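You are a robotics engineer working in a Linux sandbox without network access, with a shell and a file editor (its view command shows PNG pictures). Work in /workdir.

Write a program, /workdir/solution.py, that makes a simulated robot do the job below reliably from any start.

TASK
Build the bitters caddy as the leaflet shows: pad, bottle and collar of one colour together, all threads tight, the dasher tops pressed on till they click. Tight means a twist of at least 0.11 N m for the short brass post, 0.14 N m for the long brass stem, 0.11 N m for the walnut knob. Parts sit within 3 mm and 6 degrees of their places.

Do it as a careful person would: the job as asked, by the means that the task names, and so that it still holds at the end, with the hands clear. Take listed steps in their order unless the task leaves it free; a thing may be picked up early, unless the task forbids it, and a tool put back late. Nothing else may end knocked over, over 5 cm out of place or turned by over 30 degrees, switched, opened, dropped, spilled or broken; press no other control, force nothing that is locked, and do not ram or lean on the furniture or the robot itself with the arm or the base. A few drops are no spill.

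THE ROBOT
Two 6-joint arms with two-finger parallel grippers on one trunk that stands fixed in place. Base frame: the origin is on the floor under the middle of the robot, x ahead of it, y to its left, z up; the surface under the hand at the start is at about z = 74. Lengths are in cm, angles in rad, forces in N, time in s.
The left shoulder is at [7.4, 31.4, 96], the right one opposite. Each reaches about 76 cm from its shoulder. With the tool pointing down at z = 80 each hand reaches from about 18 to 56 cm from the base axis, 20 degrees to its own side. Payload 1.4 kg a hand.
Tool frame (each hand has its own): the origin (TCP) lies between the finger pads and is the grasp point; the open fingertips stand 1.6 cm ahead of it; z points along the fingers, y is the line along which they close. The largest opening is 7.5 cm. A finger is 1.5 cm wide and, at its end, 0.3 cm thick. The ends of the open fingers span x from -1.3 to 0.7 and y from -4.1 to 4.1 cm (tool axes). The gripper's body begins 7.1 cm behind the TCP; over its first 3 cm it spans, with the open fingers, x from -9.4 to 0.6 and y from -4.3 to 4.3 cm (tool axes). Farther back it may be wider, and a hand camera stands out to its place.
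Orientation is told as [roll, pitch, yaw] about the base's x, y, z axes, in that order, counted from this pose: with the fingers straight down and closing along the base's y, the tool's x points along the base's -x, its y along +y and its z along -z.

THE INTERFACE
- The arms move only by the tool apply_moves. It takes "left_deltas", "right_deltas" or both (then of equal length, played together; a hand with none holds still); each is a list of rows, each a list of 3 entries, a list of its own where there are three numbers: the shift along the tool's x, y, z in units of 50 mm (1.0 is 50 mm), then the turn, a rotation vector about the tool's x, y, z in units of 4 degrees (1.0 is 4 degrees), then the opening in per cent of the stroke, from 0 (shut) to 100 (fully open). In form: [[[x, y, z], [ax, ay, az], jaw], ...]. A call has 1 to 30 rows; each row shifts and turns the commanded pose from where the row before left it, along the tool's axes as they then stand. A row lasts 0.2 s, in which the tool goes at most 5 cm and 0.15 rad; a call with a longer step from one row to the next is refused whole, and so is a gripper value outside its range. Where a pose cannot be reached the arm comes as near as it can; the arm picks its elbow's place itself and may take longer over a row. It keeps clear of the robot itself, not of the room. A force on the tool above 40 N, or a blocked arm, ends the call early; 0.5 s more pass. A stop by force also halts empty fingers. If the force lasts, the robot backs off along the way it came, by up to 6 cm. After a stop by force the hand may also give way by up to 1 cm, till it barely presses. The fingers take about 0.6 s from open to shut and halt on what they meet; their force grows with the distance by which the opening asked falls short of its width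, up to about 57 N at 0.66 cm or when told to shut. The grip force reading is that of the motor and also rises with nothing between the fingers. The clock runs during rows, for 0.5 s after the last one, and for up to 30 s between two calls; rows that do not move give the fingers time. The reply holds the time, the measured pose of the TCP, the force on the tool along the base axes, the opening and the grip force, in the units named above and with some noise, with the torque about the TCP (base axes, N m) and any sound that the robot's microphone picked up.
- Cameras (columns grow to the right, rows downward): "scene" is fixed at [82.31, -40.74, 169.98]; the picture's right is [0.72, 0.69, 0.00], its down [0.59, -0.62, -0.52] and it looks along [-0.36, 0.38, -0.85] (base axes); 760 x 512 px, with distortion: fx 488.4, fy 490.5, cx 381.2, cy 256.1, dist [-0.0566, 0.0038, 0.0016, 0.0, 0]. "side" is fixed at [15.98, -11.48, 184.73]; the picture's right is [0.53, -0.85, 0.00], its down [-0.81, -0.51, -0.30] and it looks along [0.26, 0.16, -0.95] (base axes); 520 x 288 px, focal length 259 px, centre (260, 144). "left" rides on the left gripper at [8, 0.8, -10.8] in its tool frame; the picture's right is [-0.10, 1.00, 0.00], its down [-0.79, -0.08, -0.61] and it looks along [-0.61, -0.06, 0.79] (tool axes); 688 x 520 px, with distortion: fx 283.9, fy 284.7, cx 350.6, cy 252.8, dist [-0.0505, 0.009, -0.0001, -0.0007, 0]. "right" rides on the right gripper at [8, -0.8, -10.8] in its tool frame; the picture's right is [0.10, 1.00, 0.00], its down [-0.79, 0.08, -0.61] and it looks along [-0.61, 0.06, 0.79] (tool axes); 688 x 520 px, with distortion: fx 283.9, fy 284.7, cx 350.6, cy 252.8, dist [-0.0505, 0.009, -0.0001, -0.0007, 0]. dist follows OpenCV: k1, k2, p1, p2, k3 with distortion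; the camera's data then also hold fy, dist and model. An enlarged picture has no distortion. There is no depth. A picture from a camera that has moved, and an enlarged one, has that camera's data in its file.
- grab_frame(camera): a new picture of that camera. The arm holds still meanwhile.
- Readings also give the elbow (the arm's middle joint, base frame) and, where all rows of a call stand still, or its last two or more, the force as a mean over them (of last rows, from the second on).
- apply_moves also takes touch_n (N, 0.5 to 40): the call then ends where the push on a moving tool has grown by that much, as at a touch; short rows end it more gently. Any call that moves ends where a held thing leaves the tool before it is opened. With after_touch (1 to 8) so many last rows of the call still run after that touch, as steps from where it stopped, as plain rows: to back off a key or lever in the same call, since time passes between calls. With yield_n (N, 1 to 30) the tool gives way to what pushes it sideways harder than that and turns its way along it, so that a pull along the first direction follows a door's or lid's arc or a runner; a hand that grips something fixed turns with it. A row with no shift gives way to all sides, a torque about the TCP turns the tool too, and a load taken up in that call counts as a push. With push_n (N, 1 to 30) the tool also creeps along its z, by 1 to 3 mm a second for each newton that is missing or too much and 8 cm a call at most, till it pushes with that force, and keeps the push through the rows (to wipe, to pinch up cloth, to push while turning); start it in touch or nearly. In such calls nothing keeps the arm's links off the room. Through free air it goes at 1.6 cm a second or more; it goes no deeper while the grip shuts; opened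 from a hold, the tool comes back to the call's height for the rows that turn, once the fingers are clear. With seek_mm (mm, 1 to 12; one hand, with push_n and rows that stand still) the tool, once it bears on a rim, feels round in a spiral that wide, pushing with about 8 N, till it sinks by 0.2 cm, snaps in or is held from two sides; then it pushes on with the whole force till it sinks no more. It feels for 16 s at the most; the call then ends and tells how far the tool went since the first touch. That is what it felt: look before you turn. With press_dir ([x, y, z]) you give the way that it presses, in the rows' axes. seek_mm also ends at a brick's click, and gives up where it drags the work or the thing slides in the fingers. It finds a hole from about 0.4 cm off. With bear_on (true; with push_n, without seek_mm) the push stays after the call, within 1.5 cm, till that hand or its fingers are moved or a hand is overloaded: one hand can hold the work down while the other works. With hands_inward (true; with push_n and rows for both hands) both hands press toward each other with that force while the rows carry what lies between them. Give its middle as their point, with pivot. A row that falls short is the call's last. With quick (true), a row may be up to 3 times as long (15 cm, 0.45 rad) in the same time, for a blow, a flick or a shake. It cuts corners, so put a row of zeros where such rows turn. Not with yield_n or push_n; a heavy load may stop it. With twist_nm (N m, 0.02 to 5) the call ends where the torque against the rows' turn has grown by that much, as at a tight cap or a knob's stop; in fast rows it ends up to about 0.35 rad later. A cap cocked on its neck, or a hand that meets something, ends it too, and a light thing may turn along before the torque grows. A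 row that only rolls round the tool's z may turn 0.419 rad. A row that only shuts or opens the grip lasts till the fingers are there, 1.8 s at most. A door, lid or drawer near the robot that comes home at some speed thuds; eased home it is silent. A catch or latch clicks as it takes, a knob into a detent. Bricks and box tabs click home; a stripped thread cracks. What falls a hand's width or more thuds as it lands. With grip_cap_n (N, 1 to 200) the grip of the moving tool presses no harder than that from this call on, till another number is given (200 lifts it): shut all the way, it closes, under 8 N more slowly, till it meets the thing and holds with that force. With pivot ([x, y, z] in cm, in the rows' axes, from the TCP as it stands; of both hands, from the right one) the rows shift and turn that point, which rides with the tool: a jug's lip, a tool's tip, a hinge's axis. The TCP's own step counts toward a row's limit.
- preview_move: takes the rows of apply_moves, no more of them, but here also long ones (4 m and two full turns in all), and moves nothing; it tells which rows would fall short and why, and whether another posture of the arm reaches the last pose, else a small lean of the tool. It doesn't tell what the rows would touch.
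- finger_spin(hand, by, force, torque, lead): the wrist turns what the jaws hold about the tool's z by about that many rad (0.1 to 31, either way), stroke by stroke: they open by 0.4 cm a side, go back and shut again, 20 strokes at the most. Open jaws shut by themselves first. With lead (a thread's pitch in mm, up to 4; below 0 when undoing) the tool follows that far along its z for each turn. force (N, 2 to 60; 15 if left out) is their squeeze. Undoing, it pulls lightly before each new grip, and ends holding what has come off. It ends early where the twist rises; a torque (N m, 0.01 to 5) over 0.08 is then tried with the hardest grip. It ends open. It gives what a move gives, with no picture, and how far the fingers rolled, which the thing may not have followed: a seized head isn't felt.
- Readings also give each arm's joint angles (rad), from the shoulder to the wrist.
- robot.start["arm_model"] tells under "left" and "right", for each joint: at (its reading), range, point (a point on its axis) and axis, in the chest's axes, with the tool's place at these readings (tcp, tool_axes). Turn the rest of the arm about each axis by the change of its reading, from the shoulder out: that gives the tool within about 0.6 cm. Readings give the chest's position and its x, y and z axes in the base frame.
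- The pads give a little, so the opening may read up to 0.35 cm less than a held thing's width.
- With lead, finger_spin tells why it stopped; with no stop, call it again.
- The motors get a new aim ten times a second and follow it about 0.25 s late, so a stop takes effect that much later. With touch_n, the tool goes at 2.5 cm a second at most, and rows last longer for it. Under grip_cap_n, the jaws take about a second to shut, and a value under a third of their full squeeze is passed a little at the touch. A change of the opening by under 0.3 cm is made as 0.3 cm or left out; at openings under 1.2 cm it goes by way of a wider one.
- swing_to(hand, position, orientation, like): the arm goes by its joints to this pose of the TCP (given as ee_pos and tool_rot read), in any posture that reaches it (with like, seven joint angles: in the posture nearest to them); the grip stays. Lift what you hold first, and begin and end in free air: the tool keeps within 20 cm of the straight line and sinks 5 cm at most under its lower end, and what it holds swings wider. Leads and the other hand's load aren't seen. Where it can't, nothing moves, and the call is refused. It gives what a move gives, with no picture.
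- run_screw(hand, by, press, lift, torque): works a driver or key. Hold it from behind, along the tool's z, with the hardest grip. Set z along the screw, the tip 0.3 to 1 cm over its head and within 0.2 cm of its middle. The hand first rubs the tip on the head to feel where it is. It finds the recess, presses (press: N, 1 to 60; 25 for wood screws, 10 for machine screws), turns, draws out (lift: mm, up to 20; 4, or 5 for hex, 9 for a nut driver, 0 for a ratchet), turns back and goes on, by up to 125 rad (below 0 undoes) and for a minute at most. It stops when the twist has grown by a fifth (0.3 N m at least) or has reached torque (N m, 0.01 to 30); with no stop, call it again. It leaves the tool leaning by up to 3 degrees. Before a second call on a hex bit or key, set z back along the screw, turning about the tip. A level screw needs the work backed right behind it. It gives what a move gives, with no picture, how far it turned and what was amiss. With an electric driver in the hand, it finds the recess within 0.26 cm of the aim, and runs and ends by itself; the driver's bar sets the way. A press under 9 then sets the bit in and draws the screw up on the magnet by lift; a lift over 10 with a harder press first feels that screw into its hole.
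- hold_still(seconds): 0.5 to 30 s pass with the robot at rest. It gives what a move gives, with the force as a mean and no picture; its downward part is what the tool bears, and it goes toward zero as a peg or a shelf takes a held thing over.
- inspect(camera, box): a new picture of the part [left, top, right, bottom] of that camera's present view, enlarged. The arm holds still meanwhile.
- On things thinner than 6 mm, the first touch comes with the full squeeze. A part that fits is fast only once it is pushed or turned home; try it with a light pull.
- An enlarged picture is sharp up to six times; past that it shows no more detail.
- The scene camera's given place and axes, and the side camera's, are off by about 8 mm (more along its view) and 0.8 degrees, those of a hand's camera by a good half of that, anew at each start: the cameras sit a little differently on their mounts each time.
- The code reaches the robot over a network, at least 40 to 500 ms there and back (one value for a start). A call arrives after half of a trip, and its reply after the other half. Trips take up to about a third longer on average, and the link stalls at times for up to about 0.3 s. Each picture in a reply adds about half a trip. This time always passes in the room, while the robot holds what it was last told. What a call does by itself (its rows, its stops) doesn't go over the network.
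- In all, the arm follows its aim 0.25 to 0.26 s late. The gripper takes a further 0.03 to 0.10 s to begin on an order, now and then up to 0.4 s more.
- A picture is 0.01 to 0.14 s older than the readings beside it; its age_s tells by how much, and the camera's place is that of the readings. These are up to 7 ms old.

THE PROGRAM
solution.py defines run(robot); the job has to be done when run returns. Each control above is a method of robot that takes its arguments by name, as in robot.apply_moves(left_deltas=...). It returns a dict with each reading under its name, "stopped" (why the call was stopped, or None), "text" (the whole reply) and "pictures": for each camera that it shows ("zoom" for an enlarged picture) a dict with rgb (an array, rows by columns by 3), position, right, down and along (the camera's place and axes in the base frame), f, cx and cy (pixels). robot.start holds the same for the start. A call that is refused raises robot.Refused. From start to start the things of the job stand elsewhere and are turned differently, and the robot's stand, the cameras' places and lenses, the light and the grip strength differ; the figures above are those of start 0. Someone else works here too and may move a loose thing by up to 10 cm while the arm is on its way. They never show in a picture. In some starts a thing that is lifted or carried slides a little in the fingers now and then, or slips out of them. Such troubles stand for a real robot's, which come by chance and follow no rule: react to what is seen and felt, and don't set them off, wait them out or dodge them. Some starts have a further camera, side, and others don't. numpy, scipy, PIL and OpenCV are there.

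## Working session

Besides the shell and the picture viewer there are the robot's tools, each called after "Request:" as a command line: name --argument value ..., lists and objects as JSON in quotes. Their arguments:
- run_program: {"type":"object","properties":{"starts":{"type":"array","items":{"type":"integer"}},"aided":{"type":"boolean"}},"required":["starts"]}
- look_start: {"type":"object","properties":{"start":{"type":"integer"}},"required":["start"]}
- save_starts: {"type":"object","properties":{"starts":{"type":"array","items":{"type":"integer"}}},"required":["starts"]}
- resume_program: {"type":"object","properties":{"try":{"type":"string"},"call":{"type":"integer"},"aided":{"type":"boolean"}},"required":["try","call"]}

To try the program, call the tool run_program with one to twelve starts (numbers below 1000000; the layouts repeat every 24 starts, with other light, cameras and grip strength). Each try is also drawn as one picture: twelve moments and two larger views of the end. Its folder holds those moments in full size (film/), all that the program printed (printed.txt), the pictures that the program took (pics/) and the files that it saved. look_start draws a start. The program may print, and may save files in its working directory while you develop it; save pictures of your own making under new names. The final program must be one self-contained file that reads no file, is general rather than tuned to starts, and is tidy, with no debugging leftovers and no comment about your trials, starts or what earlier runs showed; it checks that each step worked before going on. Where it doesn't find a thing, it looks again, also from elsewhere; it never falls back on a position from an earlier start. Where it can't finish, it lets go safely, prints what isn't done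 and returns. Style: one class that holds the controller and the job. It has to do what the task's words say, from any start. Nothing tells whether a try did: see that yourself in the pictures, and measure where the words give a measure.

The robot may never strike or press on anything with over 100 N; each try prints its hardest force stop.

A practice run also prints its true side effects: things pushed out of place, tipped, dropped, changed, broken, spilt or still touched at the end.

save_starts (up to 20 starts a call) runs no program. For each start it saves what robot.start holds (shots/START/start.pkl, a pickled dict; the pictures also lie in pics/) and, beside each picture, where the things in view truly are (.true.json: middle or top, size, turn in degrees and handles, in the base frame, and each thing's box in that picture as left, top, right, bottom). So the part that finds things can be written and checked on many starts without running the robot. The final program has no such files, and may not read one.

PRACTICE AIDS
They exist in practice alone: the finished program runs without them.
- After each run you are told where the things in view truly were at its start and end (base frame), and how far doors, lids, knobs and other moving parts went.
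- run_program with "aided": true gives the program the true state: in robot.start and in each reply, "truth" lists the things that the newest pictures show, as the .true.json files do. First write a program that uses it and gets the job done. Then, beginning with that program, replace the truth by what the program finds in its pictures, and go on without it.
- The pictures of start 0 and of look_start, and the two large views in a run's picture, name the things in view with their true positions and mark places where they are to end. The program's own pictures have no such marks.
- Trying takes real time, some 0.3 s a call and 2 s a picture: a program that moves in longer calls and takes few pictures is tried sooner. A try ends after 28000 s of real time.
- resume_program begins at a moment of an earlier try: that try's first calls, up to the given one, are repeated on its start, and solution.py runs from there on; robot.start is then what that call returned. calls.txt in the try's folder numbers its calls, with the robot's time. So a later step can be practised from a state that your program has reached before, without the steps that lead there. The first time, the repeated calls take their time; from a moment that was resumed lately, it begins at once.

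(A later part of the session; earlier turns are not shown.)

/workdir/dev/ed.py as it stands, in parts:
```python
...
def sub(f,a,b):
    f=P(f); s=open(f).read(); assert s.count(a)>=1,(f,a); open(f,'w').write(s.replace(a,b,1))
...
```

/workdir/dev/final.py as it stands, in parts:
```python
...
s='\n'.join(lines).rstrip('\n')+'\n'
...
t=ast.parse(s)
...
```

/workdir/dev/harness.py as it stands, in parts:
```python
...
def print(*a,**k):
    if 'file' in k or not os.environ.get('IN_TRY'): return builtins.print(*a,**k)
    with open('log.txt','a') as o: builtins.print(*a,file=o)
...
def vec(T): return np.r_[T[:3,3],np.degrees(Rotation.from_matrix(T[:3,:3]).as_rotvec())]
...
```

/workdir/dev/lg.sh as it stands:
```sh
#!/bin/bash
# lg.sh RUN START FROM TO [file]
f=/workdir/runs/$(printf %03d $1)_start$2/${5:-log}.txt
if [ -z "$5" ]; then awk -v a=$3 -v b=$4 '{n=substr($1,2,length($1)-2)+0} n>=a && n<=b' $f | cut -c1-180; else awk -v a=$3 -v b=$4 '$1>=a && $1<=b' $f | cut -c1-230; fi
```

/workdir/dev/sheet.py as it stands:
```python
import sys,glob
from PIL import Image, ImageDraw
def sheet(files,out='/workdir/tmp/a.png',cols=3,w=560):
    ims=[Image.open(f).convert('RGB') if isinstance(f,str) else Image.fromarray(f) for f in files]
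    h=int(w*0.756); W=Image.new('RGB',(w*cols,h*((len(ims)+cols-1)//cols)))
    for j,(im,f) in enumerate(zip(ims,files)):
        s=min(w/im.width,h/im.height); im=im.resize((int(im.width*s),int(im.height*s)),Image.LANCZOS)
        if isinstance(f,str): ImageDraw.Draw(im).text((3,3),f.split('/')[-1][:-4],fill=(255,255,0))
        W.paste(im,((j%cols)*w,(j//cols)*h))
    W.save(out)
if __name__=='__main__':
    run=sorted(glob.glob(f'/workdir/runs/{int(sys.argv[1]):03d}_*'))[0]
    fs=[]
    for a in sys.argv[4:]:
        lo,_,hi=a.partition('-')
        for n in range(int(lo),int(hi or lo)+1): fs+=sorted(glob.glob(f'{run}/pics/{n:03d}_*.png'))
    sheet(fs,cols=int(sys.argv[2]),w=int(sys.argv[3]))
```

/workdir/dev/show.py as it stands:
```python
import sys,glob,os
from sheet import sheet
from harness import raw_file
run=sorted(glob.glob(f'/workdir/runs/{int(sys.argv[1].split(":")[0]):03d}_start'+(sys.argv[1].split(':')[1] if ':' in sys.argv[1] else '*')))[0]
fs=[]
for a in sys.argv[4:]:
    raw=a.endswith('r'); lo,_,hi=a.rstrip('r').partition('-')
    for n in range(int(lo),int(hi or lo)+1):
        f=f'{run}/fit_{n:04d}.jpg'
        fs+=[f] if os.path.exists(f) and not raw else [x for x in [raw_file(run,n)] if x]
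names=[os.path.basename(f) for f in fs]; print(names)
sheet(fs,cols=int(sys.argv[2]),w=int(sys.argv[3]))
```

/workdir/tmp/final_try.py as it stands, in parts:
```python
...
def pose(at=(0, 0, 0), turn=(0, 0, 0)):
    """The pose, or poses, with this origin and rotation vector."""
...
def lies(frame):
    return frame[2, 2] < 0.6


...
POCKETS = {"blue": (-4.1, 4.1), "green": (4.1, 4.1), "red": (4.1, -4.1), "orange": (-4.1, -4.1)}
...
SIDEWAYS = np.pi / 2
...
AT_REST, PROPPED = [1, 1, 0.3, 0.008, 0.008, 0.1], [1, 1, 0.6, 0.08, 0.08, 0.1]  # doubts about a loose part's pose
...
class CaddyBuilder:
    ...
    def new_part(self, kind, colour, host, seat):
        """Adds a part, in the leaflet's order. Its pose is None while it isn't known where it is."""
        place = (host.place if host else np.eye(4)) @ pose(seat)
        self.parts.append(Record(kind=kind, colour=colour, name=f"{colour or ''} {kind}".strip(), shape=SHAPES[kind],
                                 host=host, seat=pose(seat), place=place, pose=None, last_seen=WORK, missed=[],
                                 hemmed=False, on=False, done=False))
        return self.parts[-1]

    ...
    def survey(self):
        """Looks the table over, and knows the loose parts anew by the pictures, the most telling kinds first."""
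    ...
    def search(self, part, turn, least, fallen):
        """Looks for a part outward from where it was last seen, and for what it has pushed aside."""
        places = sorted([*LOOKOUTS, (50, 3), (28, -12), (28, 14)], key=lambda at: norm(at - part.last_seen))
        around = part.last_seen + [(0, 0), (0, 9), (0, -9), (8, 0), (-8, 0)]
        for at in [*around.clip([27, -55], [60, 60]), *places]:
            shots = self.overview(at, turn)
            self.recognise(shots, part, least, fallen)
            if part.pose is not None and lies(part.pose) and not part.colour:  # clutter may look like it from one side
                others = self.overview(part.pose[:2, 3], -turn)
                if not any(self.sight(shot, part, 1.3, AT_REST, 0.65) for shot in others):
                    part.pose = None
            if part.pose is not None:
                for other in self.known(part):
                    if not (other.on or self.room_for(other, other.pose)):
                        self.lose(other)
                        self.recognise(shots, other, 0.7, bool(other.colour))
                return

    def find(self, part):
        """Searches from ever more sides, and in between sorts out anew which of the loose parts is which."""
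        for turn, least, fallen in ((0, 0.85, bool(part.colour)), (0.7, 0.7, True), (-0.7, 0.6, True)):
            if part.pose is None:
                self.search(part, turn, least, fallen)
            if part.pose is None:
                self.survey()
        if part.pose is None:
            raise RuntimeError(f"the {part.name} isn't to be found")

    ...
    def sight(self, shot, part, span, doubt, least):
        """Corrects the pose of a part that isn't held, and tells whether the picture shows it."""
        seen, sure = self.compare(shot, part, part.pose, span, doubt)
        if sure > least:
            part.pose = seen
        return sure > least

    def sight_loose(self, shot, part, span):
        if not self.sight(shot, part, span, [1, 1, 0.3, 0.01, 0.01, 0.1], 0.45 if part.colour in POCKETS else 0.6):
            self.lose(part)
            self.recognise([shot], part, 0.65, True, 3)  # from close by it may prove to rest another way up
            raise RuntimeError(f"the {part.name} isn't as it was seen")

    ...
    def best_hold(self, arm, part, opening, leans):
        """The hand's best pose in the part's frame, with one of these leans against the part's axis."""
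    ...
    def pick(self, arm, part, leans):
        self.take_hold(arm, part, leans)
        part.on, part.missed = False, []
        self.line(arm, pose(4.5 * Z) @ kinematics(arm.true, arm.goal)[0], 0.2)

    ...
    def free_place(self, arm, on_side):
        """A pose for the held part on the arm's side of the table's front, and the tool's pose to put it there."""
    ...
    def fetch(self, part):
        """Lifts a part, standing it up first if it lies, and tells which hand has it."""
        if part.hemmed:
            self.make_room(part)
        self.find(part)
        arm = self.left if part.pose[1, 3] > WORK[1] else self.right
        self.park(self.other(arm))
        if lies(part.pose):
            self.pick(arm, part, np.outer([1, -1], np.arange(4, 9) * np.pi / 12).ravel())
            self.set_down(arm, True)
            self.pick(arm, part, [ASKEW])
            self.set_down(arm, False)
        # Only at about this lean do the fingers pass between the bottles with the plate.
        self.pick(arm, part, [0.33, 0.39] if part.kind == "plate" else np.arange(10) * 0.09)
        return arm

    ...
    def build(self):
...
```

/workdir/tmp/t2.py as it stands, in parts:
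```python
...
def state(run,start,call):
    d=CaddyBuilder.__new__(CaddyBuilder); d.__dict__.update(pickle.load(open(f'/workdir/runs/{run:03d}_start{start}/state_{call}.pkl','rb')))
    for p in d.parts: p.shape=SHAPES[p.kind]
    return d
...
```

```bash
cd /workdir/dev; python3 show.py 48:209 3 520 786r 790 805 >/dev/null; cp ../tmp/a.png ../tmp/a1.png; python3 show.py 48:210 3 520 1138 1140r 1103 > /dev/null; cp ../tmp/a.png ../tmp/a2.png; python3 show.py 48:212 3 520 900r 3004 3011 >/dev/null; python3 -c "
import cv2,numpy as np
a=[cv2.imread('/workdir/tmp/'+f) for f in ('a1.png','a2.png','a.png')]
cv2.imwrite('/workdir/tmp/b.png',np.vstack(a))"; cd ..; dev/lg.sh 48 210 1138 1700 | cut -c1-150 | grep -v "dasher None\|^ \[\|views\|\[\[\|=====\|knob" | head -60
```

```text
[1138]     saw dasher False 0.5 [0. 0. 0. 0. 0. 0.]
[1138] SETBACK the dasher isn't as it was seen
[1139] install dasher
[1207]   recognise dasher [ 61.3  26.8  75.6 -68.6  69.5  68.8]
[1209]     saw dasher False 0.31 [0. 0. 0. 0. 0. 0.]
[1223]   recognise dasher [ 63.1  28.9  76.1  -5.5 123.6   3. ]
[1225]     saw dasher False 0.34 [0. 0. 0. 0. 0. 0.]
[1244]   recognise dasher [ 63.6 -16.8  76.   94.6  92.7 -50.3]
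[1246]     saw dasher False 0.24 [0. 0. 0. 0. 0. 0.]
[1248]   recognise dasher [ 52.6 -41.8  75.4  70.1  68.9 -69.9]
[1250]     saw dasher False 0.34 [0. 0. 0. 0. 0. 0.]
[1295]   recognise dasher [  66.4   29.8   76.2 -155.3   10.6   82.9]
[1297]     saw dasher False 0.49 [0. 0. 0. 0. 0. 0.]
[1312]   recognise dasher [ 40.6 -44.1  76.2 -92.5  93.9  49.4]
[1314]     saw dasher False 0.31 [0. 0. 0. 0. 0. 0.]
[1316]   recognise dasher [ 40.4 -44.   76.1 -90.   95.7  48. ]
[1318]     saw dasher False 0.31 [0. 0. 0. 0. 0. 0.]
[1320]   recognise dasher [ 63.2 -40.6  75.5  30.9  86.1 -30.9]
[1322]     saw dasher False 0.46 [0. 0. 0. 0. 0. 0.]
[1326]   recognise dasher [ 63.1 -41.4  75.7  48.   80.4 -48. ]
[1328]     saw dasher False 0.38 [0. 0. 0. 0. 0. 0.]
[1330]   recognise dasher [  67.1  -41.1   76.1 -158.7    1.2   84.1]
[1332]     saw dasher False 0.47 [0. 0. 0. 0. 0. 0.]
[1357] SETBACK the dasher isn't to be found
[1357] install dasher
[1425]   recognise dasher [ 61.2  26.7  75.6 -68.2  69.7  68.5]
[1427]     saw dasher False 0.28 [0. 0. 0. 0. 0. 0.]
[1441]   recognise dasher [63.2 29.3 75.6 -4.9 89.9  4.9]
[1443]     saw dasher False 0.32 [0. 0. 0. 0. 0. 0.]
[1462]   recognise dasher [ 63.9 -16.7  75.9  95.8  91.8 -50.9]
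[1464]     saw dasher False 0.25 [0. 0. 0. 0. 0. 0.]
[1466]   recognise dasher [ 53.4 -41.8  75.4  70.3  69.  -69.9]
[1468]     saw dasher False 0.34 [0. 0. 0. 0. 0. 0.]
[1470]   recognise dasher [ 62.8 -42.2  75.6  -4.9  89.9   4.9]
[1472]     saw dasher False 0.34 [0. 0. 0. 0. 0. 0.]
[1501]   recognise dasher [30.5 35.3 74.4 -0.  -0.   0.2]
[1502]   hold [30.5 35.3 76.4] tilt 0 q [-0.18  0.48  2.19  0.48  1.57 -0.14]
[1505]     saw dasher False 0.21 [0. 0. 0. 0. 0. 0.]
[1505] SETBACK the dasher isn't as it was seen
[1506] install dasher
[1574]   recognise dasher [ 61.3  26.8  75.5 -68.3  69.6  68.6]
[1576]     saw dasher False 0.29 [0. 0. 0. 0. 0. 0.]
[1584]   recognise dasher [ 61.6  29.6  76.1  19.1 122.7 -10.2]
[1586]     saw dasher False 0.48 [0. 0. 0. 0. 0. 0.]
[1592]   recognise dasher [ 63.2  29.3  76.  -13.  123.3   7. ]
[1594]     saw dasher False 0.34 [0. 0. 0. 0. 0. 0.]
[1613]   recognise dasher [  66.7  -38.6   76.1 -158.8    1.1   83.9]
[1615]     saw dasher True 0.74 [ 0.51  0.54 -0.24 -0.01 -0.77 -0.56]
[1616]   hold [ 65.8 -38.   76.3] tilt 35 q [-0.14  1.12  1.04  0.26  1.51 -0.16]
[1619]     saw dasher False 0.23 [0. 0. 0. 0. 0. 0.]
[1619] SETBACK the dasher isn't as it was seen
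[1620] install dasher
```

View /workdir/tmp/b.png

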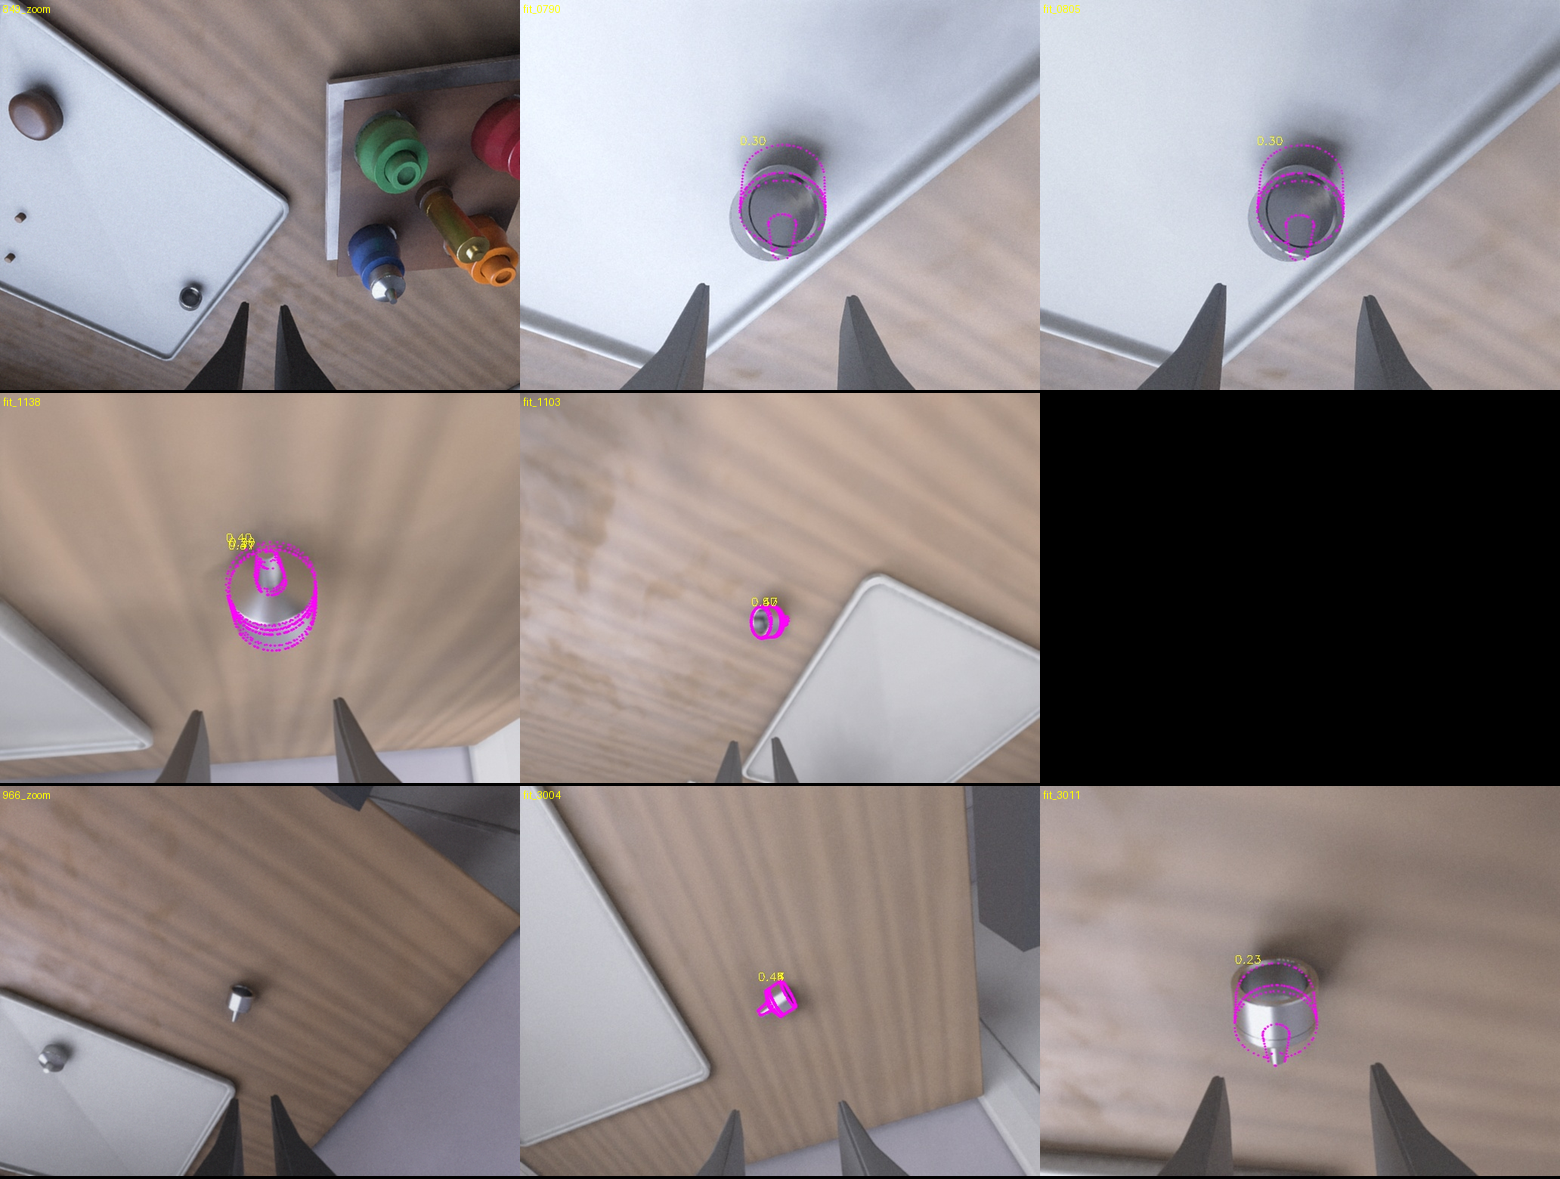

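```bash
cd /workdir; cp -r src tmp/src_before_fixE; cat > tmp/e.py <<'EOF'
import sys; sys.path.insert(0,'/workdir/dev')
from ed import *
sub('60_handling.py','''        if not self.sight(shot, part, span, [1, 1, 0.3, 0.01, 0.01, 0.1], 0.45 if part.colour in POCKETS else 0.6):
''','''        faint = part.colour in POCKETS or lies(part.pose) and not part.colour
        if not self.sight(shot, part, span, [1, 1, 0.3, 0.01, 0.01, 0.1], 0.45 if faint else 0.6):
''')
sub('55_finding.py','self.sight(shot, part, 1.3, AT_REST, 0.65) for shot in others','self.sight(shot, part, 1.3, AT_REST, 0.52) for shot in others')
sub('55_finding.py','''            if part.pose is None:
                self.search(part, turn, least, fallen)
            if part.pose is None:
                self.survey()
''','''            if part.pose is None and part.vain_searches < 10:
                self.search(part, turn, least, fallen)
                if part.pose is None:
                    part.vain_searches += 1
                    self.survey()
''')
sub('30_arm.py','hemmed=False, on=False, done=False))','vain_searches=0, hemmed=False, on=False, done=False))')
sub('60_handling.py','''            self.pick(arm, part, np.outer([1, -1], np.arange(4, 9) * np.pi / 12).ravel())
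''','''            spread = 2 if self.setbacks < 3 else 4  # holds far from square to the axis are a last resort
            self.pick(arm, part, np.outer([1, -1], SIDEWAYS + np.arange(-spread, spread + 1) * np.pi / 12).ravel())
''')
build()
EOF
python3 tmp/e.py; cat > tmp/t23.py <<'EOF'
import sys; sys.path.insert(0,'/workdir/tmp')
from t2 import *
d=state(48,209,807); part=[p for p in d.parts if p.kind=='dasher' and not p.done][0]; arm=d.right; d.tell=lambda *a:None
for spread in (2,3,4):
    try:
        h=d.best_hold(arm,part,3.5,np.outer([1,-1],SIDEWAYS+np.arange(-spread,spread+1)*np.pi/12).ravel()); T=part.pose@h
        print(spread,vec(T),np.degrees(np.arccos(-T[2,2])),np.degrees(np.arccos(-h[2,2])))
        arm.held,arm.grasp=part,inv(h); r,t=d.free_place(arm,True); print(vec(r),vec(t),np.degrees(np.arccos(-t[2,2])),np.degrees(np.arccos((t@arm.grasp)[2,2]))); arm.held=None
    except RuntimeError as e: print(spread,e)
EOF
python3 tmp/t23.py; python3 dev/final.py | sed 's/kw never read [a-zA-Z_]*; //g'; python3 -c "
import importlib.util as u; s=u.spec_from_file_location('s','/workdir/solution.py'); m=u.module_from_spec(s); s.loader.exec_module(m); print('imports')"; grep -n "tell(\|probe(\|open(\|pickle\|truth" solution.py; diff <(python3 - <<'EOF'
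print(open('/workdir/tmp/final_try.py').read(),end='')
EOF
) solution.py
```

```text
2 the hand can't get at the dasher
3 [ 55.232  -9.229  76.793   6.508 167.758  36.458] 25.820852001737837 135.0
[ 27.25  -13.701  75.25   46.724  80.928 -46.724] [ 27.625 -14.226  76.541  81.012 140.317 -14.324] 20.053522829578817 114.94647717042118
4 [ 54.919  -8.891  76.802 -19.851 152.186   4.7  ] 26.680406838050814 149.99999999999994
[ 30.25  -13.701  75.25   46.724  80.928 -46.724] [ 30.633 -14.364  76.706  81.012 140.317 -14.324] 20.053522829578817 129.94647717042116
1353 lines
imports
291c291
<                                  hemmed=False, on=False, done=False))
---
>                                  vain_searches=0, hemmed=False, on=False, done=False))
907c907
<                 if not any(self.sight(shot, part, 1.3, AT_REST, 0.65) for shot in others):
---
>                 if not any(self.sight(shot, part, 1.3, AT_REST, 0.52) for shot in others):
919c919
<             if part.pose is None:
---
>             if part.pose is None and part.vain_searches < 10:
921,922c921,923
<             if part.pose is None:
<                 self.survey()
---
>                 if part.pose is None:
>                     part.vain_searches += 1
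>                     self.survey()
952c953,954
<         if not self.sight(shot, part, span, [1, 1, 0.3, 0.01, 0.01, 0.1], 0.45 if part.colour in POCKETS else 0.6):
---
>         faint = part.colour in POCKETS or lies(part.pose) and not part.colour
>         if not self.sight(shot, part, span, [1, 1, 0.3, 0.01, 0.01, 0.1], 0.45 if faint else 0.6):
1100c1102,1103
<             self.pick(arm, part, np.outer([1, -1], np.arange(4, 9) * np.pi / 12).ravel())
---
>             spread = 2 if self.setbacks < 3 else 4  # holds far from square to the axis are a last resort
>             self.pick(arm, part, np.outer([1, -1], SIDEWAYS + np.arange(-spread, spread + 1) * np.pi / 12).ravel())
```

```bash
cd /workdir; sed -i 's/spread = 2 if self.setbacks < 3 else 4/spread = 2 if self.setbacks < 3 else 3/' src/60_handling.py; python3 dev/build.py; python3 dev/final.py | sed 's/kw never read [a-zA-Z_]*; //g'; cp solution.py tmp/final_v2.py; python3 -m py_compile solution.py && grep -n "#" solution.py | cut -c1-140
```

```text
1353 lines
192:WORK = np.array([31.0, 1.0])  # where the base is built on
213:# For each kind of part: the height on its axis where it is held, its width there, and the squeeze in N; how far above
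214:# its seat it is lined up, meets its host, and rests once slipped on; and the share of its edges that pictures show.
223:# For each thread: the twist in N m that counts as tight, and a squeeze at which the fingers slip soon after it.
225:# For each kind of part that can topple: the tilts at which it comes to rest.
228:AT_REST, PROPPED = [1, 1, 0.3, 0.008, 0.008, 0.1], [1, 1, 0.6, 0.08, 0.08, 0.1]  # doubts about a loose part's pose
229:STEEPEST, ASKEW = 0.7, -0.84  # the hand's greatest lean over the table, and its lean against a part to be stood up
232:    lathe((5.5, 87), (5.5, 106), at=(7.4, y), sides=12) for y in (31.4, -31.4)]))  # a shelf and two shoulders
233:RIMS = Record(pose=np.eye(4), shape=solid([grid([37, 70], [-70, 70], [TABLE, TABLE + 1.5])]))  # where trays may be
234:WALL = solid([grid([-20, 80], [13, 30], [TABLE, 130])])  # the room is only known to be free this far beyond the parts
235:PAD = np.array([0.05, 0, 1.1])  # the spot between the fingertips that holds things
258:PLAY = np.array([5, 12, 12, 9, 4, 7]) * 1e-3          # how far friction lets each joint lag behind its aim
259:SHAKE = np.array([3, 13, -10, 5, 7, 7]) * 1e-3        # a to and fro of the aims that just overcomes that friction
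260:STIFFNESS = np.array([80, 80, 80, 25, 10, 10]) * 100  # N cm per rad
271:        self.stands = 0  # how often the base has been moved
272:        self.leftmost = 43  # the greatest y at which a part has been seen or looked for
275:        self.setbacks, self.chance = 0, np.random.default_rng(0)  # setbacks in a step give other ways a chance
294:    # ---- Arms ----
308:        limits[0, 2] = 0.6  # the elbow stays bent
498:    # ---- Sight ----
622:            if part.kind == "bottle" and lies(seen):  # its neck tells which way round it lies
666:    # ---- Calibration ----
758:    # ---- Getting ready ----
828:    # ---- Finding the parts ----
836:        # A part that lies and has no colour is told from a tray's rim by having edges all ways.
865:            if part.kind == "plate" and 0.25 < sure < 0.85:  # one side may rest on a tray's rim or another part
905:            if part.pose is not None and lies(part.pose) and not part.colour:  # clutter may look like it from one side
943:    # ---- Handling ----
956:            self.recognise([shot], part, 0.65, True, 3)  # from close by it may prove to rest another way up
961:        def area(frame):  # a pose that is seen end on has few edges to speak against it, and counts for less
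974:                sure -= 0.4 * swung + 0.1 * max(rise, 0)  # a swing needs plain proof, the more so against gravity
998:        low = lies(part.pose) or kind.hold < 1.2  # wider fingers could straddle a tray's rim there
1060:        for lean in (STEEPEST, 0.35, 0):  # a hand that can't lean enough leaves the part tipped, and it rocks to rest
1102:            spread = 2 if self.setbacks < 3 else 3  # holds far from square to the axis are a last resort
1107:        # Only at about this lean do the fingers pass between the bottles with the plate.
1111:    # ---- Fitting ----
1159:        # The hand creeps outward as it presses, so it aims a hair short, and by another amount after a setback.
1222:            if stroke:  # the first stroke, with open fingers, tells the wrist's own friction
1227:            turned = hard = 0  # one plainly hard reading will do, or two that are hard enough
1253:    # ---- The job ----
1289:        if part.kind != "dasher":  # its click has told that it is home
```

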